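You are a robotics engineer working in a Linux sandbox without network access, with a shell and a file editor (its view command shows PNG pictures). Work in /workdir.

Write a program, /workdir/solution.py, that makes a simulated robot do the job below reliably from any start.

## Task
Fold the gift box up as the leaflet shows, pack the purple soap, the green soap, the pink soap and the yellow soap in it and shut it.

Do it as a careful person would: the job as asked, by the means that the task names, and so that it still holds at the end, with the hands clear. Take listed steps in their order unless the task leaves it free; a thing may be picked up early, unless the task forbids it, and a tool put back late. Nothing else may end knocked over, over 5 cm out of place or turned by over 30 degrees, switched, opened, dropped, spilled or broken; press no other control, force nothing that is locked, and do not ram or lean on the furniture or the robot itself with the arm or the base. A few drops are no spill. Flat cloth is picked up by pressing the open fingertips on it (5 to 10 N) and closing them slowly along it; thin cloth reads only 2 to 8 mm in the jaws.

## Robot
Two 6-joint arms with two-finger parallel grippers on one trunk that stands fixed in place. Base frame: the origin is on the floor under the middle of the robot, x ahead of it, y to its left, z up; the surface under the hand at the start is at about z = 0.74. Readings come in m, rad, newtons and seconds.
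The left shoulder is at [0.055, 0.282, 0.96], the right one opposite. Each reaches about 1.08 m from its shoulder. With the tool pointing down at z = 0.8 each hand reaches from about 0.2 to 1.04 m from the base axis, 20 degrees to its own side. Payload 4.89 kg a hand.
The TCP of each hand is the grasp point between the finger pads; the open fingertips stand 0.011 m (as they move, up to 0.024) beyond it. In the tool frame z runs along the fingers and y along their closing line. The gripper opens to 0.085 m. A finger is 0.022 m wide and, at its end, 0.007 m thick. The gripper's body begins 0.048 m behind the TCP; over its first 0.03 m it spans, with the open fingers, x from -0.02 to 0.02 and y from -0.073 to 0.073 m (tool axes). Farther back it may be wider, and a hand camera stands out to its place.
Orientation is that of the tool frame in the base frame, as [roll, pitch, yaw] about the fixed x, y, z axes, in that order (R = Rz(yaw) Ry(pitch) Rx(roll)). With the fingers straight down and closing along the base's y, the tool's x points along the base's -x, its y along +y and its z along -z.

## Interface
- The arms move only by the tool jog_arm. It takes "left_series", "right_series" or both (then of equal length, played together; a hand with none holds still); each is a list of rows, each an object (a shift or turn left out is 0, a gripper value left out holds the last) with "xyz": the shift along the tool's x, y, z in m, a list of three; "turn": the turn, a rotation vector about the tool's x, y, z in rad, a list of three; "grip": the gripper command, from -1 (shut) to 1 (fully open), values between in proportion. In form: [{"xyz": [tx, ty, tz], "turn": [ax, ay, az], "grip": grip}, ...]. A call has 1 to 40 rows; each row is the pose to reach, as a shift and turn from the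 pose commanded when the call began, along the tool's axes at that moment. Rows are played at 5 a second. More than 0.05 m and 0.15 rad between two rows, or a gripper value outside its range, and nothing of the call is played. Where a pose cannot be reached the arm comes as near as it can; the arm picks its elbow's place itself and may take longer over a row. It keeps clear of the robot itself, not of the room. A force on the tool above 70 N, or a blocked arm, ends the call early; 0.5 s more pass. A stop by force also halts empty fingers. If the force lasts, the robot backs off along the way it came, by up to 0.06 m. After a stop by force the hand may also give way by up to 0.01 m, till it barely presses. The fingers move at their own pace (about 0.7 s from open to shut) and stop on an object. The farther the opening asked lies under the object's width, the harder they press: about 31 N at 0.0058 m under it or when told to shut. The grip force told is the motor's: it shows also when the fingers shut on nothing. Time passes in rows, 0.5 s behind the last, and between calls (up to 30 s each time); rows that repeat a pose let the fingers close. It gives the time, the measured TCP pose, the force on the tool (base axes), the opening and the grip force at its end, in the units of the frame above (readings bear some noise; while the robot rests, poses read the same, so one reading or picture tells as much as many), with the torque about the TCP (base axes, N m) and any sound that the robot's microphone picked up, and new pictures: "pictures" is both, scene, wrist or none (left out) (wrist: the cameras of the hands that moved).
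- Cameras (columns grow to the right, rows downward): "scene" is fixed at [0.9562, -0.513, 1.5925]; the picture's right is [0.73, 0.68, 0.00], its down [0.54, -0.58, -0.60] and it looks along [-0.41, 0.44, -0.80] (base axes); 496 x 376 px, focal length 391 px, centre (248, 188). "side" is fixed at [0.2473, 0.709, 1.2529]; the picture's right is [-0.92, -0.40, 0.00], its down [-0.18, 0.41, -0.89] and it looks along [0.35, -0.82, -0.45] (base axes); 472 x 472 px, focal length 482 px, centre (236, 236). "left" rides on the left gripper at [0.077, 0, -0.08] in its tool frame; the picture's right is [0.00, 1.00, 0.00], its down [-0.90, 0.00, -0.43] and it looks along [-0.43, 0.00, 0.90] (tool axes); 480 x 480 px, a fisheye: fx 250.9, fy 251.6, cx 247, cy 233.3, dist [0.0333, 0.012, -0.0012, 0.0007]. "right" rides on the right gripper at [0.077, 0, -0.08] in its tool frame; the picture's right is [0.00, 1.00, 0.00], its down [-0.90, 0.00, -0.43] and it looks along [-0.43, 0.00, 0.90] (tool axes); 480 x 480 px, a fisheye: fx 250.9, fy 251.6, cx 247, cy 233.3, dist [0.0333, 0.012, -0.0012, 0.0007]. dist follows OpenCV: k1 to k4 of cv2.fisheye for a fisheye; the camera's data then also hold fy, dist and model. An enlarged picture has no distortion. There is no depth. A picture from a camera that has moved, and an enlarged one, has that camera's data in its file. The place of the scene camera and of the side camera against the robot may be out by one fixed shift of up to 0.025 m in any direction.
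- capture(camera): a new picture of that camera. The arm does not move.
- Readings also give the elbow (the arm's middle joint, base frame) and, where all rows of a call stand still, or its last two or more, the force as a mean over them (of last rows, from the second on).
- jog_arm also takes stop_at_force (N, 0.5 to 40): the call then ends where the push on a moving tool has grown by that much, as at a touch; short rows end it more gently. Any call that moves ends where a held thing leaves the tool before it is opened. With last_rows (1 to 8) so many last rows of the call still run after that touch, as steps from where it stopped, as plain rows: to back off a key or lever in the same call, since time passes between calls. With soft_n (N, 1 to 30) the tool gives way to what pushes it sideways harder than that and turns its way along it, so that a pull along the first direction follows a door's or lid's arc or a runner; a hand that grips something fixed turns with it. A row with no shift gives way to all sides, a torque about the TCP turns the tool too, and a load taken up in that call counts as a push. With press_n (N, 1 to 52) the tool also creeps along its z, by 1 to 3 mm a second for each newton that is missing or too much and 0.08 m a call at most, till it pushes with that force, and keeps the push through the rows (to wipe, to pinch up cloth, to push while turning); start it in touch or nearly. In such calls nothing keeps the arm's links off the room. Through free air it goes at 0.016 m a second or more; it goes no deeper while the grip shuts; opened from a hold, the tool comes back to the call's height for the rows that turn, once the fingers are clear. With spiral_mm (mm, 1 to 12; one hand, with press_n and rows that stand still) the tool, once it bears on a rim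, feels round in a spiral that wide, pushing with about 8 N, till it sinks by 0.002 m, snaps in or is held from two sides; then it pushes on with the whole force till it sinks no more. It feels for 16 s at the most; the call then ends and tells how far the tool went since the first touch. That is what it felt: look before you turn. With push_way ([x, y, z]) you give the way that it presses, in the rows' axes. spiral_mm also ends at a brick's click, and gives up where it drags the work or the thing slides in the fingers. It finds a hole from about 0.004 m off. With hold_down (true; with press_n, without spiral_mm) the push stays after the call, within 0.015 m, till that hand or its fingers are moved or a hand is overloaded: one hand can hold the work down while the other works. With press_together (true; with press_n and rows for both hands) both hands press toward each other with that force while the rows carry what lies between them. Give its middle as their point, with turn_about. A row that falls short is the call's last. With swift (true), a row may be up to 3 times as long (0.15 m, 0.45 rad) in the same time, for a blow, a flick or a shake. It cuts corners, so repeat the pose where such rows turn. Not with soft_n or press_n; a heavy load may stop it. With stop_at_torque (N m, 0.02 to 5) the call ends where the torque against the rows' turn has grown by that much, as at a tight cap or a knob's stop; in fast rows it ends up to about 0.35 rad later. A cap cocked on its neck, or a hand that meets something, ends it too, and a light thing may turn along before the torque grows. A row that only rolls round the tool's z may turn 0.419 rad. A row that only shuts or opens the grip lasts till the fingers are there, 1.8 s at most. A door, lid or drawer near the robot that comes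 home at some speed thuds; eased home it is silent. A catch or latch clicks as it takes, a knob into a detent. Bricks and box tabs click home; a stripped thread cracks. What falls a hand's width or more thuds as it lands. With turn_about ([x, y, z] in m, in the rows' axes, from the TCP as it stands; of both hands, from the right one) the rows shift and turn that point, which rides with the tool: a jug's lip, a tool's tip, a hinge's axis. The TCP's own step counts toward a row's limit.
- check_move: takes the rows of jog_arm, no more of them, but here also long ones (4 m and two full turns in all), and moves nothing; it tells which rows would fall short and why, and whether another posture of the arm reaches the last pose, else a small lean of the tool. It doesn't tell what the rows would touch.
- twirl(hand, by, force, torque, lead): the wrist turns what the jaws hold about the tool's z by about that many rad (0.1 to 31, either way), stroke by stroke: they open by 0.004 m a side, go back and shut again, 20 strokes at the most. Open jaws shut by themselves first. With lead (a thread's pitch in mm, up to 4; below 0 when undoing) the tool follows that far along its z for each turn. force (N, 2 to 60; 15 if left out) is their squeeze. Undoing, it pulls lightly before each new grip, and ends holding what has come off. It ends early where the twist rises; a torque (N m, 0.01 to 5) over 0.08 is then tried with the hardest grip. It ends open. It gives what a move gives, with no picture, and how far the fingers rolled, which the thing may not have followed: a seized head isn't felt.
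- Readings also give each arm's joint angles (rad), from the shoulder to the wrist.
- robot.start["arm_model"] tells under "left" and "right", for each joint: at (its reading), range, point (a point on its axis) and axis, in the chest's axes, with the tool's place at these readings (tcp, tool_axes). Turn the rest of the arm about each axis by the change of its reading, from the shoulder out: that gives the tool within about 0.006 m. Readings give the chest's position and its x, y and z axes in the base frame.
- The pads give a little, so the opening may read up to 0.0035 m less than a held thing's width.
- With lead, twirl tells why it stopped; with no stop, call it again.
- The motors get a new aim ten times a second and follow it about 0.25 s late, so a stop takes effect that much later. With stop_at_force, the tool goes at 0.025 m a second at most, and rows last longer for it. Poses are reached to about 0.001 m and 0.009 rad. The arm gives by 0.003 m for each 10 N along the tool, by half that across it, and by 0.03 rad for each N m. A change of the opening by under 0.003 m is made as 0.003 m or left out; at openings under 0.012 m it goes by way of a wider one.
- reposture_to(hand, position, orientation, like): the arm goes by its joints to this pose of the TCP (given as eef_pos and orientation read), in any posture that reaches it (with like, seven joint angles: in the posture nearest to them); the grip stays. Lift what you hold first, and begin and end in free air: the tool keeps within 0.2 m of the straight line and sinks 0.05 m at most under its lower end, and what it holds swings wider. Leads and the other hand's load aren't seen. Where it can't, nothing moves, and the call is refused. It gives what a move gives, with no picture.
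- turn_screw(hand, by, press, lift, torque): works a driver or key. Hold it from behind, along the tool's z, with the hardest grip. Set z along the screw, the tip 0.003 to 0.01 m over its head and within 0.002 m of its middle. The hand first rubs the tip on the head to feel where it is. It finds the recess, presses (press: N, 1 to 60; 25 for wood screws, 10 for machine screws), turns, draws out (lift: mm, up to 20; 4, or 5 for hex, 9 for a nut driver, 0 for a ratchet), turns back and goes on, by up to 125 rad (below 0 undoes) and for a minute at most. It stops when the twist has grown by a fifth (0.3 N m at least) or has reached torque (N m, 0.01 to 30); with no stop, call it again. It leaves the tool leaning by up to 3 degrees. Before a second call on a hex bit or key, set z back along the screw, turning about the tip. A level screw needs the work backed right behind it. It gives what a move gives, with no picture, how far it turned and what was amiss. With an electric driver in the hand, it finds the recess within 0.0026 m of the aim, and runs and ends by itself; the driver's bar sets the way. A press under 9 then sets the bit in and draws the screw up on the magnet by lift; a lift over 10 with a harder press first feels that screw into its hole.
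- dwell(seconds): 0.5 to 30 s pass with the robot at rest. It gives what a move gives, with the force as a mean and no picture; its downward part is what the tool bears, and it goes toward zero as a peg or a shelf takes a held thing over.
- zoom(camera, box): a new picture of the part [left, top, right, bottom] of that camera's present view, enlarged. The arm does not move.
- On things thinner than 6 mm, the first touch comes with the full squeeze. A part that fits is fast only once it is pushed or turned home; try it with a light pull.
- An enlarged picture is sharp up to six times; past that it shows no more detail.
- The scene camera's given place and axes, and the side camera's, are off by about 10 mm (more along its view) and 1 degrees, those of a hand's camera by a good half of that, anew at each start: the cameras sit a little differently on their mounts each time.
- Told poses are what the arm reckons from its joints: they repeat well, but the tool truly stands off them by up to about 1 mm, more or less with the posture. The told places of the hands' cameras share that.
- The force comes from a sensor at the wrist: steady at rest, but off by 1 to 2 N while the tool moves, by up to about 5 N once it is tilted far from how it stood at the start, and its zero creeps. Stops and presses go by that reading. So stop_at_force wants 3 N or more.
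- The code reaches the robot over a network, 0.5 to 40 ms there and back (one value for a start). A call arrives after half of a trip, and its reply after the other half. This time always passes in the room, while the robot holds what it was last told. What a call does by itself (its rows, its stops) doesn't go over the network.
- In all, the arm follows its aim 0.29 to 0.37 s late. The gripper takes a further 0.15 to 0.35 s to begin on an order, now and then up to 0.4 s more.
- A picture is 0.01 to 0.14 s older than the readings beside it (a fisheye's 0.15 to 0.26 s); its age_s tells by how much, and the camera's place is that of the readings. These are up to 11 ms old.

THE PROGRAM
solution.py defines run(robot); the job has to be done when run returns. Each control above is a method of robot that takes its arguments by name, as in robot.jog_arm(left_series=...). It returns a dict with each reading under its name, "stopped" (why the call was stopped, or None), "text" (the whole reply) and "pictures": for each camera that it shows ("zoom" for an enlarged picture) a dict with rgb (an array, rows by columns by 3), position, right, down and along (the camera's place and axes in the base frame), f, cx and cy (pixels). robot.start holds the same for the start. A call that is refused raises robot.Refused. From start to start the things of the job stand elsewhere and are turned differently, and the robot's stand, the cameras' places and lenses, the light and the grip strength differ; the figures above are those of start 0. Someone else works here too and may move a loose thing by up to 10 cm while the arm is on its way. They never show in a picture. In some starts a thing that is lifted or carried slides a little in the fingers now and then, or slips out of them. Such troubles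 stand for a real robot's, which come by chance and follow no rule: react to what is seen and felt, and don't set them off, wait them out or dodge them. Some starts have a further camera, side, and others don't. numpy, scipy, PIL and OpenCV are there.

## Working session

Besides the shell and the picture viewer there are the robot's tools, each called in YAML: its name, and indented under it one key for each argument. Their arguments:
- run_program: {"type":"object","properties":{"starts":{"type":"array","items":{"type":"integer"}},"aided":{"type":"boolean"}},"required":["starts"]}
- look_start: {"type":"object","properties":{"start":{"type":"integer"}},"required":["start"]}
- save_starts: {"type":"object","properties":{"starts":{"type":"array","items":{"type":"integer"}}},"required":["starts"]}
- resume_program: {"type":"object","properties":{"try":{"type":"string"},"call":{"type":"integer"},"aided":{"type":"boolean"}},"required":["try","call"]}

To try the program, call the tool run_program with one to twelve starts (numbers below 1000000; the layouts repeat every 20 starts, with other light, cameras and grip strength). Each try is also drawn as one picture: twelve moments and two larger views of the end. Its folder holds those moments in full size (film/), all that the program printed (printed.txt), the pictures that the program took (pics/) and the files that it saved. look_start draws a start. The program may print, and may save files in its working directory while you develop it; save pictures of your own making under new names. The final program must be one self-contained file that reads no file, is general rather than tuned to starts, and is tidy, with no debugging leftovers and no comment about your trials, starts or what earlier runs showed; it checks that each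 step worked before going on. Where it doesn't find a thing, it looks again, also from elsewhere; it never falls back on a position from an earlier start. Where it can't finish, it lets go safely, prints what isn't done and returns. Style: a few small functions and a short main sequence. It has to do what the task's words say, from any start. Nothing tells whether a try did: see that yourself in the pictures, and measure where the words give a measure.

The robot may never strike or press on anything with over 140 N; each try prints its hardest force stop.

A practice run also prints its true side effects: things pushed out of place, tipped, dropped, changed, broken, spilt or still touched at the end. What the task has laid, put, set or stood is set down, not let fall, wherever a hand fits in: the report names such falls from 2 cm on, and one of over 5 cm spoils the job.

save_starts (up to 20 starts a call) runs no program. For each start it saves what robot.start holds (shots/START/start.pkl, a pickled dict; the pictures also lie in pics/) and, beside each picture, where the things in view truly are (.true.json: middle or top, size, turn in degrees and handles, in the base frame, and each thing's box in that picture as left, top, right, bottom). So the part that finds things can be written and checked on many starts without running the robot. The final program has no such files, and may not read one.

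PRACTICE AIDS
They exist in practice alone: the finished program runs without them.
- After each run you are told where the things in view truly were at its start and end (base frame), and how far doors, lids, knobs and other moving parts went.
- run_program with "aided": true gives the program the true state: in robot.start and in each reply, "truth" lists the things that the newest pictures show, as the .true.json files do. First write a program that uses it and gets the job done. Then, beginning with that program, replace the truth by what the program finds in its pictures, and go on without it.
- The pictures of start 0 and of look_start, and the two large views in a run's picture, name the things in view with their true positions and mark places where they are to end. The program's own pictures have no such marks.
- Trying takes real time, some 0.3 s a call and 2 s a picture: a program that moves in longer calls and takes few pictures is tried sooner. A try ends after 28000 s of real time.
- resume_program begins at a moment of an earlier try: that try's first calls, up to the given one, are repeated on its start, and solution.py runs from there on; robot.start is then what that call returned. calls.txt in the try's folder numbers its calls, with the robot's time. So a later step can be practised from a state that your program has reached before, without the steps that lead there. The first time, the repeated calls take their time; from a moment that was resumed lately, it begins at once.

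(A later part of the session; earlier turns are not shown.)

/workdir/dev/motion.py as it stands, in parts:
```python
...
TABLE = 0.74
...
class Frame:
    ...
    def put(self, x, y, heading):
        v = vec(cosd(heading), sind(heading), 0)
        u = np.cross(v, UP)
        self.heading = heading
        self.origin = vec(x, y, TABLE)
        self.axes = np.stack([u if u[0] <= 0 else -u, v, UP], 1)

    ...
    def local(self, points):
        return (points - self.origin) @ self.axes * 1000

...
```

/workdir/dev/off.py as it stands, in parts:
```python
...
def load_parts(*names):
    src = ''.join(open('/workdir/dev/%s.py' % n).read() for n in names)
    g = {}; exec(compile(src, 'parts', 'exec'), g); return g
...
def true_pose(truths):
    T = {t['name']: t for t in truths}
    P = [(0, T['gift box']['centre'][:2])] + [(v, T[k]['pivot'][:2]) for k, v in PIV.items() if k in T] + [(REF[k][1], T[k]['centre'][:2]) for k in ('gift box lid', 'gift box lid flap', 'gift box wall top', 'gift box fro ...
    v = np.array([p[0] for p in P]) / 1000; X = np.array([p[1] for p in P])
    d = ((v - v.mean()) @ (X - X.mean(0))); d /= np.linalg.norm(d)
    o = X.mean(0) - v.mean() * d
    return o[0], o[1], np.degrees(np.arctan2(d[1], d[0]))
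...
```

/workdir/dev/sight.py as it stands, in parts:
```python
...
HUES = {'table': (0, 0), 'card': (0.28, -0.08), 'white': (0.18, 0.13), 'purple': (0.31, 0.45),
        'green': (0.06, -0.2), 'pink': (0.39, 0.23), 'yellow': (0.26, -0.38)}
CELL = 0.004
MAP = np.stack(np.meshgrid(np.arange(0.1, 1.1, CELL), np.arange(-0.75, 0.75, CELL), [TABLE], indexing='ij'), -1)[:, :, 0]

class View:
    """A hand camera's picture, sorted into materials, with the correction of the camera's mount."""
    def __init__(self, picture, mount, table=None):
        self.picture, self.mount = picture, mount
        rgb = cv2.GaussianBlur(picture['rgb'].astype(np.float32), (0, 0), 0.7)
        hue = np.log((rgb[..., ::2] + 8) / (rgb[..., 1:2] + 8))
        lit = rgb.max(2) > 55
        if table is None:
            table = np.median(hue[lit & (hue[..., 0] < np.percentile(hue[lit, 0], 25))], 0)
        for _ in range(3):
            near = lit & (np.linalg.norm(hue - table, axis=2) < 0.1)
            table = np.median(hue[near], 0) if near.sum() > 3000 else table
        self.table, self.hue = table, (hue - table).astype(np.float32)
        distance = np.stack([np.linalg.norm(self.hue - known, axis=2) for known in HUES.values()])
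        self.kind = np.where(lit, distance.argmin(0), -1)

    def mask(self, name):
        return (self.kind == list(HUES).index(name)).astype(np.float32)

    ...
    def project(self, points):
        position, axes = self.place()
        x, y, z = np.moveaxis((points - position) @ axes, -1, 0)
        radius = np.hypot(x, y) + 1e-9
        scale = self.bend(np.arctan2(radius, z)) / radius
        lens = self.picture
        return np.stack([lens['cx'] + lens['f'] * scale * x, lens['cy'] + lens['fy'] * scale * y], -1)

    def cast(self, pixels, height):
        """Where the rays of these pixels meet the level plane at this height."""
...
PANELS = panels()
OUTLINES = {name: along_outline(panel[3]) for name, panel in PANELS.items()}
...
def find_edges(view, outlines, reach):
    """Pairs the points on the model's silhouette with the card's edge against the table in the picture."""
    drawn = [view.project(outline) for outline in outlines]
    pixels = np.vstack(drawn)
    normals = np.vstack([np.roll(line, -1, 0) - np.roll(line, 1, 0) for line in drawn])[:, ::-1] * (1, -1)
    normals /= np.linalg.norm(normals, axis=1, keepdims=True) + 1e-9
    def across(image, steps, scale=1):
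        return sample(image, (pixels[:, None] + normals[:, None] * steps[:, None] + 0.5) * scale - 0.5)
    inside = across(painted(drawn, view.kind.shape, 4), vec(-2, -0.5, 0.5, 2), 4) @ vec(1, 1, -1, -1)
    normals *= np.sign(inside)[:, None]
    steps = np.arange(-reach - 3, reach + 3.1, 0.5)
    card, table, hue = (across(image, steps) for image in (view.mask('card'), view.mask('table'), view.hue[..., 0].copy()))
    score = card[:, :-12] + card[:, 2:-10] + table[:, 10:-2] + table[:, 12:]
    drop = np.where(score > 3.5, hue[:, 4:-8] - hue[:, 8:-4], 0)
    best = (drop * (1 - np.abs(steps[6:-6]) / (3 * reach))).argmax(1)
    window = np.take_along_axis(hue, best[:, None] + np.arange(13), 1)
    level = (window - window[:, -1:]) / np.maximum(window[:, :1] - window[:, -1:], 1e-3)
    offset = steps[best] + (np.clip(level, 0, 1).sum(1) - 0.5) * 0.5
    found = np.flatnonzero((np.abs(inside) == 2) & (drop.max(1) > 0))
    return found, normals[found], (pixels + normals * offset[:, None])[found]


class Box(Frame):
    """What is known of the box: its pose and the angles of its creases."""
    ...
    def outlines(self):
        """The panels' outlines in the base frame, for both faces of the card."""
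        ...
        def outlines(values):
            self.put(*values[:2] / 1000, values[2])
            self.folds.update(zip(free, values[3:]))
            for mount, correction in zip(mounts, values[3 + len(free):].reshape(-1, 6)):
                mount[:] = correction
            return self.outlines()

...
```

run_program:
  starts: [4,13,15,18]
  aided: true

```text
start 4: the program ran to its end; ended at 120 s after 94 calls; force stops 0; side effects: none; picture: runs/032_start4/film.png
truly, at the start (base frame, m): gift box middle [0.643, -0.042, 0.741], turned -142.0 degrees; soap middle [0.857, 0.291, 0.75], turned -169.0 degrees; gift box inside top [0.644, -0.043, 0.742], turned -142.0 degrees; soap middle [0.728, 0.287, 0.75], turned -118.0 degrees; soap middle [0.779, -0.384, 0.75], turned 108.0 degrees; soap middle [0.885, -0.234, 0.752], turned -137.0 degrees; gift box left front ear middle [0.665, 0.111, 0.741], turned to 0.0 degrees (shut 90.0, open 0.0); gift box right side middle [0.555, -0.111, 0.741], turned to -0.0 degrees (shut 90.0, open 0.0); gift box right back ear middle [0.62, -0.193, 0.741], turned to 0.0 degrees (shut 90.0, open 0.0); gift box inner wall middle [0.543, 0.085, 0.741], turned to -0.0 degrees (shut 90.0, open 0.0); gift box wall top middle [0.56, 0.064, 0.741], turned to -0.0 degrees (shut 90.0, open 0.0); gift box right front ear middle [0.489, -0.027, 0.741], turned to -0.0 degrees (shut 90.0, open 0.0); gift box front wall middle [0.578, 0.041, 0.741], turned to -0.0 degrees (shut 90.0, open 0.0); gift box right lid wing middle [0.693, -0.272, 0.741], turned to 0.0 degrees (shut 90.0, open 0.0); gift box back wall middle [0.709, -0.125, 0.741], turned to 0.0 degrees (shut 90.0, open 0.0); gift box left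 side middle [0.731, 0.028, 0.741], turned to 0.0 degrees (shut 90.0, open 0.0)
truly, at the end (base frame, m): gift box middle [0.644, 0.028, 0.741], turned -177.0 degrees; soap middle [0.857, 0.291, 0.75], turned -169.0 degrees; gift box inside top [0.644, 0.027, 0.742], turned -177.0 degrees; soap middle [0.725, 0.342, 0.75], turned -179.0 degrees; soap middle [0.766, -0.481, 0.75], turned 175.0 degrees; soap middle [0.664, -0.478, 0.75], turned -179.0 degrees; gift box lid flap middle [0.66, -0.277, 0.741], turned to 0.0 degrees (shut 90.0, open 0.0); gift box lid middle [0.655, -0.179, 0.741], turned to 0.0 degrees (shut 90.0, open 0.0); gift box right lid wing middle [0.552, -0.188, 0.741], turned to 0.1 degrees (shut 90.0, open 0.0); gift box wall top middle [0.637, 0.162, 0.741], turned to 0.2 degrees (shut 90.0, open 0.0); gift box inner wall middle [0.636, 0.19, 0.741], turned to -0.0 degrees (shut 90.0, open 0.0); gift box front wall middle [0.639, 0.134, 0.741], turned to -0.0 degrees (shut 90.0, open 0.0); gift box left lid wing middle [0.758, -0.178, 0.741], turned to 0.1 degrees (shut 90.0, open 0.0); gift box back wall middle [0.65, -0.077, 0.741], turned to -0.0 degrees (shut 90.0, open 0.0); gift box right front ear middle [0.527, 0.129, 0.741], turned to 0.0 degrees (shut 90.0, open 0.0); gift box left front ear middle [0.75, 0.14, 0.741], turned to 0.0 degrees (shut 90.0, open 0.0)
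truly, parts that move: gift box left front ear turns from 90 (shut) to 0 (open) degrees: 0 at the start, 0 to 0 on the way, 0 at the end; gift box right side turns from 90 (shut) to 0 (open) degrees: -0 at the start, -0 to -0 on the way, 0 at the end; gift box right back ear turns from 90 (shut) to 0 (open) degrees: 0 at the start, 0 to 0 on the way, 0 at the end; gift box inner wall turns from 90 (shut) to 0 (open) degrees: -0 at the start, -0 to -0 on the way, -0 at the end; gift box wall top turns from 90 (shut) to 0 (open) degrees: -0 at the start, -0 to 0.2 on the way, 0.2 at the end; gift box right front ear turns from 90 (shut) to 0 (open) degrees: -0 at the start, -0 to -0 on the way, 0 at the end; gift box front wall turns from 90 (shut) to 0 (open) degrees: -0 at the start, -0 to -0 on the way, -0 at the end; gift box right lid wing turns from 90 (shut) to 0 (open) degrees: 0 at the start, 0 to 0.1 on the way, 0.1 at the end

start 13: the program ran to its end; ended at 95 s after 69 calls; force stops 0; side effects: none; picture: runs/032_start13/film.png
truly, at the start (base frame, m): gift box middle [0.53, 0.02, 0.741], turned 54.0 degrees; soap middle [0.52, 0.468, 0.75], turned -168.0 degrees; gift box inside top [0.529, 0.021, 0.742], turned 54.0 degrees; soap middle [0.717, 0.227, 0.75], turned -18.0 degrees; soap middle [0.469, -0.269, 0.75], turned -96.0 degrees; soap middle [0.691, -0.404, 0.75], turned 127.0 degrees; gift box right back ear middle [0.51, 0.172, 0.741], turned to 0.0 degrees (shut 90.0, open 0.0); gift box right side middle [0.596, 0.111, 0.741], turned to -0.0 degrees (shut 90.0, open 0.0); gift box right lid wing middle [0.419, 0.228, 0.741], turned to 0.0 degrees (shut 90.0, open 0.0); gift box back wall middle [0.444,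 0.082, 0.741], turned to -0.0 degrees (shut 90.0, open 0.0); gift box lid middle [0.362, 0.142, 0.741], turned to -0.0 degrees (shut 90.0, open 0.0); gift box right front ear middle [0.682, 0.048, 0.741], turned to -0.0 degrees (shut 90.0, open 0.0); gift box left front ear middle [0.551, -0.133, 0.741], turned to -0.0 degrees (shut 90.0, open 0.0); gift box front wall middle [0.616, -0.042, 0.741], turned to -0.0 degrees (shut 90.0, open 0.0); gift box left back ear middle [0.379, -0.009, 0.741], turned to 0.0 degrees (shut 90.0, open 0.0); gift box inner wall middle [0.661, -0.075, 0.741], turned to -0.0 degrees (shut 90.0, open 0.0)
truly, at the end (base frame, m): gift box middle [0.493, -0.029, 0.741], turned 2.0 degrees; soap middle [0.52, 0.468, 0.75], turned -168.0 degrees; gift box inside top [0.493, -0.028, 0.742], turned 2.0 degrees; soap middle [0.717, 0.227, 0.75], turned -18.0 degrees; soap middle [0.544, -0.326, 0.75], turned 180.0 degrees; soap middle [0.691, -0.404, 0.75], turned 127.0 degrees; gift box front wall middle [0.497, -0.135, 0.741], turned to -0.0 degrees (shut 90.0, open 0.0); gift box wall top middle [0.497, -0.163, 0.741], turned to 0.2 degrees (shut 90.0, open 0.0); gift box lid flap middle [0.484, 0.276, 0.741], turned to 0.1 degrees (shut 90.0, open 0.0); gift box inner wall middle [0.498, -0.191, 0.741], turned to -0.0 degrees (shut 90.0, open 0.0); gift box lid middle [0.487, 0.179, 0.741], turned to 0.0 degrees (shut 90.0, open 0.0); gift box left front ear middle [0.385, -0.139, 0.741], turned to 0.0 degrees (shut 90.0, open 0.0); gift box right lid wing middle [0.59, 0.185, 0.741], turned to 0.1 degrees (shut 90.0, open 0.0); gift box right front ear middle [0.608, -0.132, 0.741], turned to 0.0 degrees (shut 90.0, open 0.0); gift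 box left lid wing middle [0.384, 0.179, 0.741], turned to 0.1 degrees (shut 90.0, open 0.0); gift box left side middle [0.381, -0.032, 0.741], turned to 0.0 degrees (shut 90.0, open 0.0)
truly, parts that move: gift box right back ear turns from 90 (shut) to 0 (open) degrees: 0 at the start, 0 to 0 on the way, -0 at the end; gift box right side turns from 90 (shut) to 0 (open) degrees: -0 at the start, -0 to -0 on the way, 0 at the end; gift box right lid wing turns from 90 (shut) to 0 (open) degrees: 0 at the start, 0 to 0.1 on the way, 0.1 at the end; gift box back wall turns from 90 (shut) to 0 (open) degrees: -0 at the start, -0 to -0 on the way, -0 at the end; gift box lid turns from 90 (shut) to 0 (open) degrees: -0 at the start, -0 to 0.1 on the way, 0 at the end; gift box right front ear turns from 90 (shut) to 0 (open) degrees: -0 at the start, -0 to -0 on the way, 0 at the end; gift box left front ear turns from 90 (shut) to 0 (open) degrees: -0 at the start, -0 to -0 on the way, 0 at the end; gift box front wall turns from 90 (shut) to 0 (open) degrees: -0 at the start, -0 to -0 on the way, -0 at the end

start 15: the program ran to its end; ended at 133 s after 103 calls; force stops 0; side effects: none; picture: runs/032_start15/film.png
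truly, at the start (base frame, m): gift box middle [0.595, 0.001, 0.741], turned -167.0 degrees; soap middle [0.778, 0.054, 0.75], turned 93.0 degrees; gift box inside top [0.595, -0.001, 0.742], turned -167.0 degrees; soap middle [0.55, 0.369, 0.75], turned 12.0 degrees; soap middle [0.658, -0.311, 0.752], turned -37.0 degrees; soap middle [0.581, -0.393, 0.75], turned -172.0 degrees; gift box wall top middle [0.565, 0.131, 0.741], turned to -0.0 degrees (shut 90.0, open 0.0); gift box inner wall middle [0.559, 0.159, 0.741], turned to -0.0 degrees (shut 90.0, open 0.0); gift box front wall middle [0.572, 0.104, 0.741], turned to -0.0 degrees (shut 90.0, open 0.0); gift box right lid wing middle [0.541, -0.228, 0.741], turned to 0.0 degrees (shut 90.0, open 0.0); gift box lid middle [0.641, -0.202, 0.741], turned to -0.0 degrees (shut 90.0, open 0.0); gift box lid flap middle [0.662, -0.297, 0.741], turned to -0.0 degrees (shut 90.0, open 0.0); gift box right front ear middle [0.462, 0.08, 0.741], turned to -0.0 degrees (shut 90.0, open 0.0); gift box left front ear middle [0.68, 0.129, 0.741], turned to -0.0 degrees (shut 90.0, open 0.0); gift box back wall middle [0.618, -0.102, 0.741], turned to -0.0 degrees (shut 90.0, open 0.0); gift box right back ear middle [0.509, -0.126, 0.741], turned to 0.0 degrees (shut 90.0, open 0.0)
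truly, at the end (base frame, m): gift box middle [0.545, 0.028, 0.741], turned -179.0 degrees; soap middle [0.662, 0.302, 0.75], turned 180.0 degrees; gift box inside top [0.545, 0.027, 0.742], turned -179.0 degrees; soap middle [0.55, 0.369, 0.75], turned 12.0 degrees; soap middle [0.661, -0.463, 0.75], turned 0.0 degrees; soap middle [0.562, -0.478, 0.75], turned 180.0 degrees; gift box lid middle [0.55, -0.179, 0.741], turned to 0.0 degrees (shut 90.0, open 0.0); gift box lid flap middle [0.552, -0.277, 0.741], turned to 0.0 degrees (shut 90.0, open 0.0); gift box inner wall middle [0.541, 0.19, 0.741], turned to -0.0 degrees (shut 90.0, open 0.0); gift box right lid wing middle [0.447, -0.185, 0.741], turned to 0.0 degrees (shut 90.0, open 0.0); gift box left lid wing middle [0.653, -0.18, 0.741], turned to 0.0 degrees (shut 90.0, open 0.0); gift box wall top middle [0.541, 0.163, 0.741], turned to 0.2 degrees (shut 90.0, open 0.0); gift box back wall middle [0.547, -0.077, 0.741], turned to -0.0 degrees (shut 90.0, open 0.0); gift box front wall middle [0.542, 0.134, 0.741], turned to -0.0 degrees (shut 90.0, open 0.0); gift box right back ear middle [0.436, -0.079, 0.741], turned to -0.0 degrees (shut 90.0, open 0.0); gift box left front ear middle [0.654, 0.138, 0.741], turned to 0.0 degrees (shut 90.0, open 0.0)
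truly, parts that move: gift box wall top turns from 90 (shut) to 0 (open) degrees: -0 at the start, -0 to 0.2 on the way, 0.2 at the end; gift box inner wall turns from 90 (shut) to 0 (open) degrees: -0 at the start, -0 to -0 on the way, -0 at the end; gift box front wall turns from 90 (shut) to 0 (open) degrees: -0 at the start, -0 to -0 on the way, -0 at the end; gift box right lid wing turns from 90 (shut) to 0 (open) degrees: 0 at the start, 0 to 0 on the way, 0 at the end; gift box lid turns from 90 (shut) to 0 (open) degrees: -0 at the start, -0 to -0 on the way, 0 at the end; gift box lid flap turns from 90 (shut) to 0 (open) degrees: -0 at the start, -0 to -0 on the way, 0 at the end; gift box right front ear turns from 90 (shut) to 0 (open) degrees: -0 at the start, -0 to -0 on the way, 0 at the end; gift box left front ear turns from 90 (shut) to 0 (open) degrees: -0 at the start, -0 to -0 on the way, 0 at the end

start 18: the program ran to its end; ended at 106 s after 79 calls; force stops 0; side effects: none; picture: runs/032_start18/film.png
truly, at the start (base frame, m): gift box middle [0.587, 0.145, 0.741], turned -173.0 degrees; soap middle [0.678, 0.51, 0.75], turned 18.0 degrees; gift box inside top [0.588, 0.144, 0.742], turned -173.0 degrees; soap middle [0.743, 0.437, 0.75], turned -8.0 degrees; soap middle [0.568, -0.213, 0.751], turned -34.0 degrees; soap middle [0.662, -0.225, 0.75], turned 87.0 degrees; gift box lid middle [0.611, -0.061, 0.741], turned to -0.0 degrees (shut 90.0, open 0.0); gift box left lid wing middle [0.714, -0.053, 0.741], turned to 0.0 degrees (shut 90.0, open 0.0); gift box lid flap middle [0.623, -0.158, 0.741], turned to -0.0 degrees (shut 90.0, open 0.0); gift box inner wall middle [0.569, 0.306, 0.741],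 turned to -0.0 degrees (shut 90.0, open 0.0); gift box back wall middle [0.6, 0.04, 0.741], turned to -0.0 degrees (shut 90.0, open 0.0); gift box wall top middle [0.572, 0.279, 0.741], turned to -0.0 degrees (shut 90.0, open 0.0); gift box right lid wing middle [0.51, -0.076, 0.741], turned to 0.0 degrees (shut 90.0, open 0.0); gift box left front ear middle [0.686, 0.264, 0.741], turned to -0.0 degrees (shut 90.0, open 0.0); gift box left back ear middle [0.711, 0.054, 0.741], turned to 0.0 degrees (shut 90.0, open 0.0); gift box front wall middle [0.575, 0.25, 0.741], turned to -0.0 degrees (shut 90.0, open 0.0)
truly, at the end (base frame, m): gift box middle [0.639, 0.042, 0.741], turned -178.0 degrees; soap middle [0.678, 0.51, 0.75], turned 18.0 degrees; gift box inside top [0.639, 0.041, 0.742], turned -178.0 degrees; soap middle [0.743, 0.437, 0.75], turned -8.0 degrees; soap middle [0.573, -0.39, 0.75], turned 0.0 degrees; soap middle [0.678, -0.39, 0.75], turned 1.0 degrees; gift box lid middle [0.645, -0.166, 0.741], turned to 0.0 degrees (shut 90.0, open 0.0); gift box lid flap middle [0.647, -0.263, 0.741], turned to 0.1 degrees (shut 90.0, open 0.0); gift box inner wall middle [0.635, 0.204, 0.741], turned to -0.0 degrees (shut 90.0, open 0.0); gift box right lid wing middle [0.542, -0.172, 0.741], turned to 0.0 degrees (shut 90.0, open 0.0); gift box left lid wing middle [0.748, -0.166, 0.741], turned to 0.0 degrees (shut 90.0, open 0.0); gift box wall top middle [0.636, 0.176, 0.741], turned to 0.2 degrees (shut 90.0, open 0.0); gift box front wall middle [0.636, 0.148, 0.741], turned to -0.0 degrees (shut 90.0, open 0.0); gift box back wall middle [0.642, -0.064, 0.741], turned to -0.0 degrees (shut 90.0, open 0.0); gift box right front ear middle [0.525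, 0.146, 0.741], turned to 0.0 degrees (shut 90.0, open 0.0); gift box right back ear middle [0.53, -0.066, 0.741], turned to -0.0 degrees (shut 90.0, open 0.0)
truly, parts that move: gift box lid turns from 90 (shut) to 0 (open) degrees: -0 at the start, -0 to -0 on the way, 0 at the end; gift box left lid wing turns from 90 (shut) to 0 (open) degrees: 0 at the start, 0 to 0 on the way, 0 at the end; gift box lid flap turns from 90 (shut) to 0 (open) degrees: -0 at the start, -0 to 0.1 on the way, 0.1 at the end; gift box inner wall turns from 90 (shut) to 0 (open) degrees: -0 at the start, -0 to -0 on the way, -0 at the end; gift box back wall turns from 90 (shut) to 0 (open) degrees: -0 at the start, -0 to -0 on the way, -0 at the end; gift box wall top turns from 90 (shut) to 0 (open) degrees: -0 at the start, -0 to 0.2 on the way, 0.2 at the end; gift box right lid wing turns from 90 (shut) to 0 (open) degrees: 0 at the start, 0 to 0 on the way, 0 at the end; gift box left front ear turns from 90 (shut) to 0 (open) degrees: -0 at the start, -0 to -0 on the way, 0 at the end
```

```bash
cd /workdir && for s in 4 13 15 18; do echo == $s; cut -c1-170 runs/032_start$s/log.txt | awk '!/w42/ || /err \[ ?-?[2-9]/ || NR%3==0'; done
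```

```text
== 4
#15 18 v00 ok n2140 m0.25 x1190 (643 -42 -52.1) err [ 0.4 -0.3] -0.4  |  [-4.9 -0.9 -7.9 -1.2 -0.2  0.7] [ 2.9 -3.8 12.3  0.4  0.   0.6]
#15 18 home [642.  30. 740.] -90.0 {'purple': array([840., 290.]), 'green': array([720., 274.]), 'pink': array([ 776., -370.]), 'yellow': array([ 876., -230.])}
#19 23 v01 green (722 285) w42 r0.6 err [-6.2 -2.3] 1 z10 tilt 0
#33 41 v03 green (720 340) w42 r0.4 err [-5.1 -2.2] 1 z10 tilt 0
#37 45 v04 pink (775 -383) w42 r1.5 err [-3.9  1.1] 1 z10 tilt 0
#45 58       !! stopped in row 9 (right hand): the held thing left the tool; the commanded pose is now the measured one
#48 60 v06 pink (762 -482) w42 r1.4 err [-3.7 -0.6] -0 z10 tilt 0
#52 66 v07 yellow (882 -234) w42 r1.0 err [-3.4  0.4] -2 z12 tilt 0
#55 68 v08 yellow (883 -235) w42 r1.0 err [-2.3 -1.4] -1 z12 tilt 0
#66 84 v09 yellow (660 -478) w42 r1.4 err [-3.7 -0.3] -1 z10 tilt 0
#70 88 v10 ok n637 m0.75 x647 (642 -41 -52.3) err [-0.4 -1.6] -0.3  | 
#74 100   dragged l tip [  0.1 -97.9   4.2] F [ 4.2  2.8 12.2] gap 0.0
#74 100   dragged r tip [ -0.8 220.2   4.5] F [-2.4  0.8  5. ] gap 0.0
#79 103 v11 ok n580 m0.74 x604 (646 20 -79.1) err [ 0.5 -0.2] -0.1  | 
#83 111   dragged l tip [  0.1 -98.7   4.3] F [3.9 1.3 8.6] gap 0.0
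#83 111   dragged r tip [ -2.2 259.3   4.5] F [-3.6  0.4  7.9] gap 0.0
#88 115 v12 ok n566 m0.65 x558 (643 28 -87.1) err [0.9 0.2] -0.1  | 
#91 118 v13 BAD n212 m0.80 x278 (643 36 -86.9) err [ 0.9 -7.6] 0.1  | 
#94 120 v14 BAD n437 m0.85 x209 (643 34 -87.1) err [ 0.7 -5.6] -0.2  | 
#94 120 v15 BAD n423 m0.84 x210 (643 34 -87.1) err [ 0.8 -5.6] -0.2  | 
#94 120 FAILED the box is not seen in the shape it should have
== 13
#15 18 v00 ok n1867 m0.25 x1079 (533 20 144.1) err [-1.6 -2.4] 0.1  |  [-2.7 -0.2  1.2 -0.2  0.2 -0.3] [ 5.4 -1.2 -2.7  0.3 -0.2 -0.1]
#15 18 home [494. -30. 740.] 90.0 {'purple': array([524., 466.]), 'green': array([720., 222.]), 'pink': array([ 472., -258.]), 'yellow': array([ 680., -386.])}
#19 23 v01 pink (466 -266) w42 r0.7 err [-3.  3.] -1 z10 tilt 0
#22 27 v02 pink (466 -272) w42 r0.7 err [-2.6 -2.6] -1 z10 tilt 0
#33 43 v03 pink (541 -323) w42 r0.8 err [-3.4  2.7] -1 z10 tilt 0
#37 47 v04 ok n553 m0.34 x351 (532 21 144.2) err [-2.3 -0.8] 0.2  | 
#41 58   dragged r tip [ -2.1 -97.7   4.3] F [-3.5  2.6  9.7] gap 0.0
#41 58   dragged l tip [  0.2 220.4   4.2] F [3.9 1.5 4.1] gap 0.0
#46 62 v05 ok n566 m0.74 x261 (478 -34 109.2) err [-0.5 -0.9] -0.4  | 
#50 70   dragged r tip [ -2.3 -99.4   4.3] F [-2.8 -0.1  7.1] gap 0.0
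#50 70   dragged l tip [  0.1 259.7   4.2] F [5.4 1.8 6.8] gap 0.0
#55 74 v06 ok n661 m0.70 x274 (480 -31 100.8) err [-0.3 -0.1] -0.4  | 
#59 82   dragged r tip [ -2.4 -99.1   4.2] F [-1.5  0.3  8. ] gap 0.0
#59 82   dragged l tip [  1.3 259.9   4.1] F [5.5 1.8 7.3] gap 0.0
#64 86 v07 ok n754 m0.59 x284 (488 -29 94.9) err [-0.2 -0.4] -0.3  | 
#68 94   dragged r tip [ -2.1 -99.8   4.2] F [-1.5 -0.4  8.2] gap 0.0
#68 94   dragged l tip [  0.9 259.8   4.3] F [4.3 1.8 6.2] gap 0.0
#69 95 FAILED the blank does not slide to the work place
== 15
#15 18 v00 ok n2289 m0.20 x2027 (596 1 -77.3) err [-0.8  0.3] 0.1  |  [ 2.9 -2.8 -5.1 -0.5  0.7 -0.3] [-0.7 -4.7  0.7 -0.4  0.1 -0.1]
#15 18 home [542.  30. 740.] -90.0 {'purple': array([776.,  42.]), 'green': array([560., 358.]), 'pink': array([ 652., -306.]), 'yellow': array([ 592., -386.])}
#19 26 v01 purple (775 51) w42 r0.9 err [-2.5 -2.5] 1 z10 tilt 0
#33 47 v03 purple (660 300) w42 r1.0 err [-2.3 -2.1] -0 z10 tilt 0
#37 50 v04 pink (656 -310) w42 r0.7 err [-2.   0.7] 1 z12 tilt 0
#55 72 v07 yellow (579 -392) w42 r1.2 err [-1.9  0.8] -1 z10 tilt 0
#58 74 v08 yellow (578 -393) w42 r1.1 err [-2.6 -0.3] -0 z10 tilt 0
#69 88 v09 yellow (864 -87) w20 r1.3 err [203.2 376.3] 25 z10 tilt 0
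#73 92 v10 ok n735 m0.26 x930 (594 1 -77.4) err [ 0.7 -0.1] 0.0  | 
#77 103   dragged l tip [ -2.  -98.1   3.7] F [-1.6  2.3 11.1] gap 0.0
#77 103   dragged r tip [ -1.8 260.    4.7] F [-2.2  1.6  6.5] gap 0.0
#82 106 v11 ok n792 m0.28 x1042 (551 26 -86.1) err [-0.5 -0.1] -0.1  | 
#86 115   dragged l tip [ -1.4 -98.    3.8] F [0.3 1.8 9.4] gap 0.0
#86 115   dragged r tip [ -1.7 260.    4.6] F [-2.2  2.   6.7] gap 0.0
#91 118 v12 ok n781 m0.29 x1031 (545 28 -88.6) err [ 0.4 -0.5] -0.0  | 
#94 122 v13 ok n269 m0.22 x680 (545 28 -88.5) err [ 0.2 -0.3] 0.0  | 
#97 126 v14 ok n274 m0.33 x568 (546 29 -88.5) err [-0.7 -1.5] 0.1  | 
#100 128 v15 ok n254 m0.74 x931 (543 31 -88.6) err [ 1.6 -2.8] 0.0  | 
#103 133 v16 ok n310 m0.28 x488 (546 28 -88.7) err [-0.9 -0.2] -0.1  | 
== 18
#15 18 v00 ok n1786 m0.39 x1052 (587 144 -83.2) err [-0.1  0.9] 0.1  |  [ 6.7 -3.6  0.9  0.3 -1.1 -0.3] [ 7.5 -4.2  1.8 -0.6 -0.1 -0.5]
#15 18 home [642.  30. 740.] -90.0 {'purple': array([672., 502.]), 'green': array([748., 430.]), 'pink': array([ 568., -210.]), 'yellow': array([ 664., -218.])}
#19 24 v01 pink (563 -211) w42 r0.7 err [-4.7  1.6] 0 z11 tilt 3
#22 26 v02 pink (565 -209) w42 r0.6 err [-2.8  3.6] -0 z11 tilt 3
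#33 43 v03 pink (568 -388) w42 r0.7 err [-4.7  1.7] 0 z10 tilt 0
#37 48 v04 yellow (657 -223) w42 r0.6 err [-5.4  2.1] -1 z10 tilt 0
#40 52 v05 yellow (659 -230) w42 r1.1 err [-3.2 -4.8] -2 z10 tilt 0
#51 69 v06 yellow (673 -388) w42 r0.6 err [-4.6  1.8] -0 z10 tilt 0
#55 74 v07 ok n521 m0.44 x644 (586 144 -83.2) err [0.8 0.5] 0.1  | 
#59 85   dragged l tip [   0.1 -100.6    4.3] F [ 0.7 -1.7  2.9] gap 0.0
#59 85   dragged r tip [ -0.5 257.    4.3] F [ 0.3 -5.7 14.6] gap 0.0
#64 88 v08 ok n681 m0.68 x610 (639 41 -88.6) err [0.5 0.6] -0.2  | 
#67 92 v09 BAD n259 m1.21 x1291 (638 44 -88.1) err [ 0.7 -2.4] 0.3  | 
#70 94 v10 ok n436 m0.51 x597 (637 43 -88.4) err [ 1.7 -1.1] -0.1  | 
#73 98 v11 ok n273 m0.37 x408 (640 46 -88.2) err [-0.9 -4.1] 0.2  | 
#76 101 v12 ok n195 m0.49 x704 (638 41 -88.4) err [0.8 1. ] -0.0  | 
#79 106 v13 ok n310 m0.27 x429 (638 42 -88.6) err [0.7 0. ] -0.2  | 
```

```bash
cd /workdir/dev && cat > t4.py <<'E'
from off import *
globals().update(load_parts('motion', 'sight'))
np.set_printoptions(suppress=True, precision=2, linewidth=200)
def load(run, n):
    d = pickle.load(open('/workdir/runs/%s/v%02d.pkl' % (run, n), 'rb'))
    d['views'] = [View(p, m, t) for p, m, t in zip(d['pics'], d['mounts'], d['tables'])]
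    if 'after' in d:
        d['box'] = Box(*d['after'][1]); d['box'].folds.update(d['after'][0])
    return d
def overlay(view, box, gain=8, scale=1.5):
    im = cv2.resize(view.picture['rgb'][..., ::-1], None, fx=scale, fy=scale, interpolation=cv2.INTER_CUBIC)
    o = box.outlines(); found, normals, pixels = find_edges(view, o, 5)
    P = view.project(np.vstack(o))
    f = lambda p: tuple(np.int32(((p + 0.5) * scale - 0.5) * 16).tolist())
    for p in P[::1]:
        if np.abs(p).max() < 1000: cv2.circle(im, f(p), 8, (255, 0, 0), -1, shift=4)
    for p, q in zip(P[found], pixels): cv2.line(im, f(p), f(p + (q - p) * gain), (0, 0, 255), 1, shift=4)
    return im
if __name__ == '__main__':
    ims = []
    for a in sys.argv[2:]:
        n, k = map(int, a.split(':')); d = load(sys.argv[1], n)
        ims.append(overlay(d['views'][k], d['box'])[:520] if 'box' in d else cv2.resize(d['pics'][0]['rgb'][..., ::-1], None, fx=1.5, fy=1.5)[:520])
    ims += [ims[0] * 0] * (len(ims) % 2)
    cv2.imwrite('t.png', np.vstack([np.hstack(ims[i:i + 2]) for i in range(0, len(ims), 2)]))
E
python3 t4.py 032_start4 0:0 0:2 12:0 12:1 13:0 14:0; sed -n 42,47p ../runs/032_start4/calls.txt | cut -c1-200
```

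```text
42 52.0 s jog_arm
43 54.0 s jog_arm
44 55.0 s jog_arm
45 57.8 s jog_arm
46 58.7 s jog_arm
47 59.7 s dwell
```

View /workdir/dev/t.png

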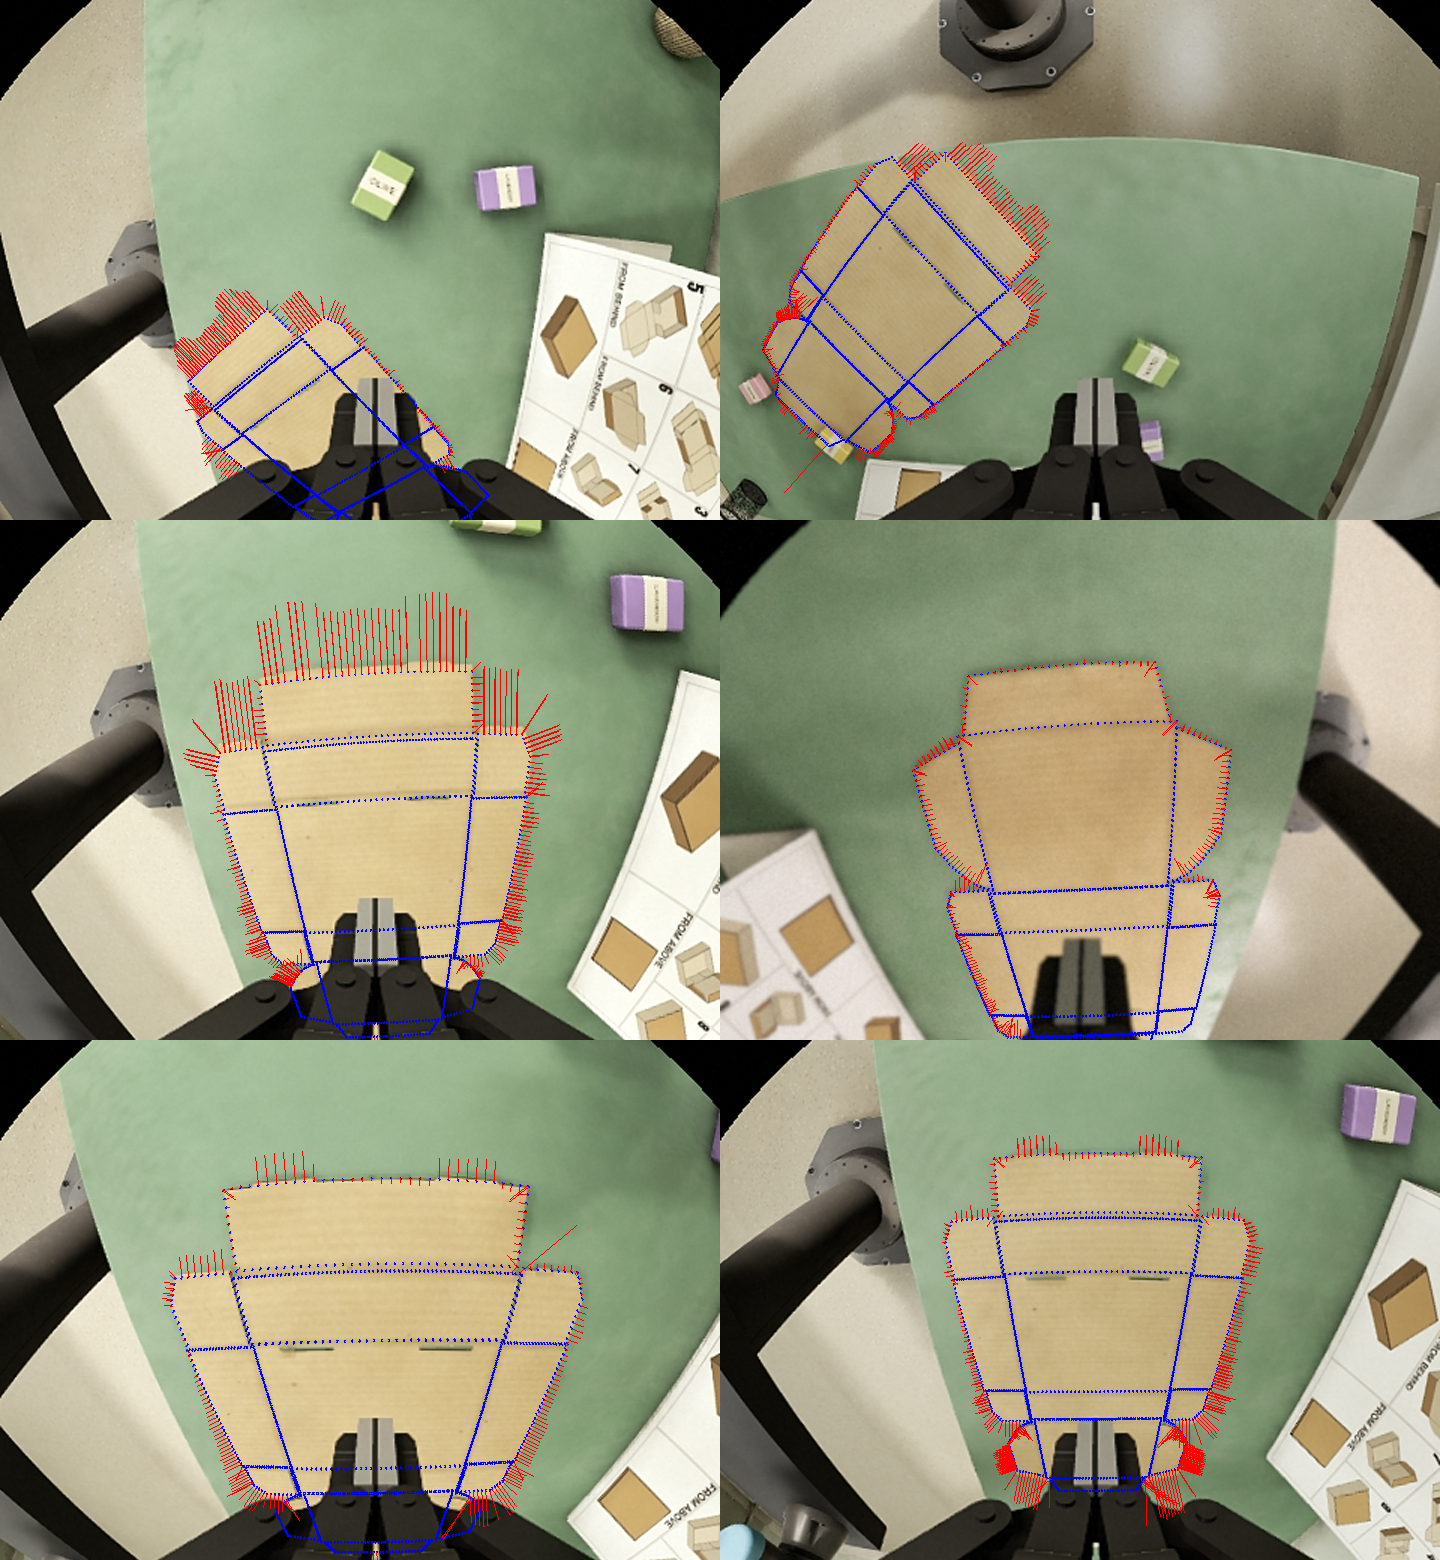

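```bash
cd /workdir/dev && cat > t5.py <<'E'
from t4 import *
import glob
def hand_of(d, k, hands):
    for h, f in hands.items():
        if d['pics'][k]['cx'] == f: return h
def bundle(run, extra):
    D = [d for d in (load(run, int(f[-6:-4])) for f in sorted(glob.glob('/workdir/runs/%s/v*.pkl' % run))) if 'box' in d]
    groups = []
    for d in D:
        c = tuple(d['truth']['gift box']['centre'])
        if groups and np.abs(np.subtract(groups[-1][0], c)).max() < 0.0015: groups[-1][2].extend(d['views'])
        else: groups.append((c, d['box'], list(d['views']), true_pose(list(d['truth'].values())) if len(groups) == 0 else None))
    tabs = [D[0]['tables'][0], D[0]['tables'][1]]
    for g in groups:
        for v in g[2]:
            v.h = int(np.argmin([np.abs(v.mount - D[0]['mounts'][k]).sum() for k in (0, 1)])); v.p0 = dict(v.picture); v.picture = dict(v.picture)
    x0 = np.hstack([D[0]['mounts'][0], np.zeros(6), D[0]['mounts'][1], np.zeros(6)] + [[*g[1].origin[:2] * 1000, g[1].heading] for g in groups])
    sp = np.hstack([[5, 5, 10, .6, .6, .6, *extra]] * 2 + [[20] * 3] * len(groups)); c0 = x0.copy(); c0[:24] = 0
    def setup(x):
        for i, g in enumerate(groups):
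            g[1].put(*x[24 + 3 * i:26 + 3 * i] / 1000, x[26 + 3 * i])
            for v in g[2]:
                m = x[12 * v.h:12 * v.h + 12]; v.mount = m[:6]; v.bias = m[10]
                v.picture.update(f=v.p0['f'] * (1 + m[6] / 100), fy=v.p0['fy'] * (1 + m[6] / 100 + m[11] / 100), cx=v.p0['cx'] + m[7], cy=v.p0['cy'] + m[8], dist=v.p0['dist'] + (m[9] / 100, 0, 0, 0))
    def res(x):
        setup(x); out = []
        for g in groups:
            P = np.vstack(g[1].outlines())
            for v in g[2]: out.append(((v.project(P[v.e[0]]) - v.e[2]) * v.e[1]).sum(1) + v.bias)
        return np.hstack(out + [(x - c0) / sp])
    x = x0
    for reach in (9, 5, 4):
        setup(x)
        for g in groups:
            for v in g[2]: v.e = find_edges(v, g[1].outlines(), reach)
        x = least_squares(res, x, loss='cauchy', f_scale=reach / 5, x_scale=np.maximum(sp, 0.1), ftol=1e-6).x
    r = res(x)[:-len(x)]
    print(run, 'mad %.3f' % np.median(np.abs(r)), 'err', np.array([x[24 + 3 * i:26 + 3 * i] - 1000 * np.array(g[0][:2]) for i, g in enumerate(groups)]).ravel().round(1)); print('   ', x[:12], x[12:24])
    return groups
if __name__ == '__main__':
  for run in ('032_start4', '032_start13', '032_start15', '032_start18'):
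    e = 1e-4
    for extra in ((e, e, e, e, e, e), (e, e, e, e, 1, e), (2, 3, 3, 1, 1, 1)):
        bundle(run, extra)
E
python3 t5.py
```

```text
032_start4 mad 0.323 err [-0.7  1.2 -0.1  0.8  0.4  0.7]
    [ 1.99  9.12 -1.55  0.04 -1.03  0.55  0.   -0.    0.   -0.    0.   -0.  ] [ 4.92 -1.75 11.22  0.48 -0.27  0.61 -0.   -0.    0.   -0.    0.   -0.  ]
032_start4 mad 0.294 err [-0.4  0.2  0.2  0.3  0.7  0.5]
    [ 2.5   9.95 -4.44  0.08 -1.03  0.33 -0.   -0.    0.   -0.    0.74 -0.  ] [ 4.18 -2.66  9.68  0.36 -0.2   0.44 -0.    0.    0.   -0.    0.28 -0.  ]
032_start4 mad 0.275 err [-0.8  0.2 -0.3  0.7  0.2  0.7]
    [ 0.46 12.5  -0.97 -0.28 -1.21  0.16 -1.08 -1.77  3.16  0.63  0.87 -0.61] [ 4.86 -2.84 14.34 -0.15 -0.07  0.25 -1.49  1.03  2.11 -0.    0.52  0.06]
032_start13 mad 0.307 err [2.5 0.5 1.3 0.4 0.8 0.9 0.8 0.4]
    [-1.16  1.7   2.68  0.03 -0.01 -0.12 -0.    0.    0.   -0.    0.   -0.  ] [ 2.    2.84 -0.9   0.75  0.15  0.   -0.   -0.    0.   -0.    0.   -0.  ]
032_start13 mad 0.271 err [1.7 0.9 1.1 0.3 0.6 0.8 0.6 0.3]
    [-1.12  1.69  1.96 -0.   -0.01 -0.08 -0.    0.    0.   -0.    0.23 -0.  ] [ 2.49  1.78 -3.94  0.56  0.13 -0.13 -0.   -0.    0.   -0.    0.81 -0.  ]
032_start13 mad 0.217 err [1.6 0.9 1.2 0.4 0.7 0.9 0.7 0.5]
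    [-0.81  1.14  4.78 -0.19  0.46 -0.01 -0.66  2.17  0.53 -0.02  0.22 -0.12] [ 2.46  3.94  3.13  1.   -0.16 -0.1  -1.96 -1.17 -0.41  1.36  0.76 -0.42]
032_start15 mad 0.257 err [ 0.2 -0.2  0.8 -0.2 -0.1  0.4]
    [ 3.41 -2.56 -5.51 -0.46  0.61 -0.22  0.   -0.   -0.   -0.    0.   -0.  ] [-1.11 -5.11 -0.53 -0.49  0.09 -0.23 -0.    0.    0.   -0.    0.    0.  ]
032_start15 mad 0.270 err [ 0.3 -0.4  0.9 -0.3 -0.1  0.3]
    [ 3.59 -2.3  -6.81 -0.45  0.61 -0.26  0.   -0.   -0.   -0.    0.38 -0.  ] [-1.01 -5.24 -1.83 -0.54  0.07 -0.25 -0.    0.    0.   -0.    0.33  0.  ]
032_start15 mad 0.262 err [ 0.2 -0.4  0.8 -0.2 -0.2  0.3]
    [ 3.1  -2.59 -7.61 -0.49  0.32 -0.26  0.28 -1.49 -0.   -0.19  0.36  0.04] [-0.74 -5.36 -1.37 -0.71  0.13 -0.26 -0.17  0.42  0.69 -0.18  0.36  0.15]
032_start18 mad 0.377 err [ 0.1  0.2 -0.4  0.6]
    [ 3.98 -0.36 -1.89  0.5  -0.71  0.19  0.   -0.    0.   -0.    0.   -0.  ] [ 5.57 -0.46  2.47 -0.13  0.16 -0.49  0.    0.    0.   -0.    0.   -0.  ]
032_start18 mad 0.320 err [-0.2  0.7 -0.4  0.6]
    [ 3.65 -0.12 -4.    0.5  -0.64  0.17 -0.   -0.    0.   -0.    0.54 -0.  ] [ 5.06 -1.   -0.9  -0.32  0.18 -0.41 -0.    0.    0.   -0.    1.11 -0.  ]
032_start18 mad 0.294 err [-0.4  0.9 -0.4  0.4]
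    [ 2.93  0.49 -2.81  0.27 -0.84  0.17 -0.23 -1.3   1.33 -0.23  0.55 -0.02] [ 6.45 -0.19  2.41  0.18  1.   -0.45 -1.22  4.45 -1.64  0.38  1.4  -0.13]
```

```bash
cd /workdir/dev && python3 - <<'E'
s=open('sight.py').read()
s=s.replace('''        self.table, self.hue = table, (hue - table).astype(np.float32)
        distance = np.stack([np.linalg.norm(self.hue - known, axis=2) for known in HUES.values()])
''','''        self.table = table
        self.redness = ((rgb[..., 0] + 8) ** GAMMA - ((rgb[..., 1] + 8) * np.exp(table[0])) ** GAMMA).astype(np.float32)
        distance = np.stack([np.linalg.norm(hue - table - known, axis=2) for known in HUES.values()])
''').replace("CELL = 0.004","CELL = 0.004\nGAMMA = float(__import__('os').environ.get('GAMMA', 1))")
s=s.replace("card, table, hue = (across(image, steps) for image in (view.mask('card'), view.mask('table'), view.hue[..., 0].copy()))","card, table, red = (across(image, steps) for image in (view.mask('card'), view.mask('table'), view.redness))")
s=s.replace("hue[:, 4:-8] - hue[:, 8:-4]","red[:, 4:-8] - red[:, 8:-4]").replace("np.take_along_axis(hue,","np.take_along_axis(red,")
open('sight.py','w').write(s)
E
cat > t6.py <<'E'
from t5 import *
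acc = {}
names = [n for n in PANELS for f in (0, 1) for _ in OUTLINES[n]]
loc = np.vstack([OUTLINES[n] for n in PANELS for f in (0, 1)])
for run in ('032_start4', '032_start13', '032_start15', '032_start18'):
    e = 1e-4
    for g in bundle(run, (e, e, e, e, 1, e)):
        P = np.vstack(g[1].outlines())
        for v in g[2]:
            f, n, q = v.e
            a = g[1].local(v.cast(q - n * v.bias, TABLE + 0.0016)); b = g[1].local(v.cast(v.project(P[f]), TABLE + 0.0016)); c = g[1].local(v.cast(v.project(P[f]) + n, TABLE + 0.0016))
            size = np.linalg.norm(c - b, axis=1); d = ((a - b) * (c - b)).sum(1) / size
            for i, x, sz in zip(f, d, size):
                if sz < 1.5: acc.setdefault((str(names[i] if isinstance(names[i], str) else names[i][0]), int(abs(loc[i, 0]) // 16 * 16), int(loc[i, 1] // 16 * 16)), []).append(x)
if len(sys.argv) > 1: print(' '.join('%s%d,%d:%.1f' % (k[0][:2], k[1], k[2], np.median(v)) for k, v in sorted(acc.items()) if len(v) > 10))
E
GAMMA=1 python3 t6.py; GAMMA=2.2 python3 t6.py x
```

```text
032_start4 mad 0.272 err [-0.5  0.3  0.1  0.5  0.6  0.6]
    [ 2.43  9.69 -4.46  0.07 -1.03  0.3  -0.   -0.    0.   -0.    0.52 -0.  ] [ 4.29 -2.69  9.68  0.37 -0.23  0.43 -0.    0.    0.   -0.   -0.02 -0.  ]
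032_start13 mad 0.246 err [1.6 0.8 1.  0.3 0.5 0.8 0.5 0.4]
    [-1.12  1.52  2.11 -0.   -0.02 -0.07 -0.    0.    0.   -0.    0.   -0.  ] [ 2.56  1.57 -3.68  0.56  0.11 -0.13 -0.   -0.    0.   -0.    0.48 -0.  ]
032_start15 mad 0.237 err [ 0.2 -0.3  0.9 -0.2 -0.   0.3]
    [ 3.62 -2.3  -6.64 -0.44  0.61 -0.26  0.   -0.   -0.   -0.    0.15 -0.  ] [-1.   -5.16 -1.92 -0.51  0.07 -0.25 -0.    0.    0.   -0.    0.15  0.  ]
032_start18 mad 0.295 err [-0.3  0.8 -0.4  0.4]
    [ 3.78 -0.02 -3.91  0.52 -0.65  0.16 -0.   -0.    0.   -0.    0.29 -0.  ] [ 5.01 -0.82 -0.88 -0.26  0.18 -0.4  -0.    0.   -0.   -0.    0.84 -0.  ]
032_start4 mad 0.284 err [-0.6  0.4  0.1  0.5  0.5  0.6]
    [ 2.59  9.6  -4.45  0.07 -1.04  0.28 -0.   -0.    0.   -0.    0.31 -0.  ] [ 4.48 -2.8   9.66  0.37 -0.26  0.43 -0.    0.    0.   -0.   -0.33 -0.  ]
032_start13 mad 0.250 err [1.6 0.9 0.9 0.5 0.4 0.9 0.5 0.5]
    [-1.07  1.29  2.42 -0.   -0.02 -0.07 -0.    0.    0.   -0.   -0.25 -0.  ] [ 2.54  1.44 -3.5   0.56  0.11 -0.11 -0.   -0.    0.   -0.    0.22 -0.  ]
032_start15 mad 0.234 err [ 0.2 -0.2  0.9 -0.  -0.   0.4]
    [ 3.68 -2.4  -6.46 -0.44  0.6  -0.27  0.   -0.   -0.   -0.   -0.08  0.  ] [-0.97 -5.05 -2.04 -0.48  0.06 -0.24 -0.    0.    0.   -0.   -0.01  0.  ]
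032_start18 mad 0.271 err [-0.4  0.9 -0.4  0.3]
    [ 3.93 -0.04 -3.75  0.53 -0.67  0.16 -0.   -0.    0.   -0.    0.04  0.  ] [ 4.96 -0.72 -0.73 -0.23  0.18 -0.39 -0.    0.   -0.   -0.    0.56 -0.  ]
ea80,-144:0.1 ea80,128:-2.3 ea96,-144:0.8 ea96,128:-1.7 ea112,-144:0.6 ea112,128:-1.9 ea128,-144:0.9 ea128,-128:0.7 ea128,-112:0.5 ea128,-96:0.5 ea128,80:0.4 ea128,96:0.4 ea128,112:-0.3 ea128,128:-0.3 fl0,320:0.3 fl16,320:0.2 fl32,320:0.2 fl48,320:0.3 fl64,272:0.5 fl64,288:0.4 fl64,304:0.3 fl64,320:0.0 in0,-192:-0.3 in16,-192:-0.1 in32,-192:1.6 in48,-192:1.6 in64,-192:-0.2 in80,-192:-0.2 in80,-176:0.1 in80,-160:0.1 in80,-144:-0.1 li64,272:1.5 li80,272:-0.8 si128,-80:-0.3 si128,-64:0.0 si128,-48:-0.0 si128,-32:-0.0 si128,-16:-0.0 si128,0:-0.1 si128,16:-0.2 si128,32:-0.2 si128,48:-0.2 si128,64:-0.3 to80,-144:-0.1 wi80,128:-0.8 wi80,272:0.7 wi96,128:-0.4 wi96,144:-0.2 wi96,256:0.4 wi112,160:-0.0 wi112,176:-0.1 wi112,192:0.1 wi112,208:0.1 wi112,224:0.0 wi112,240:-0.0 wi112,256:0.1
```

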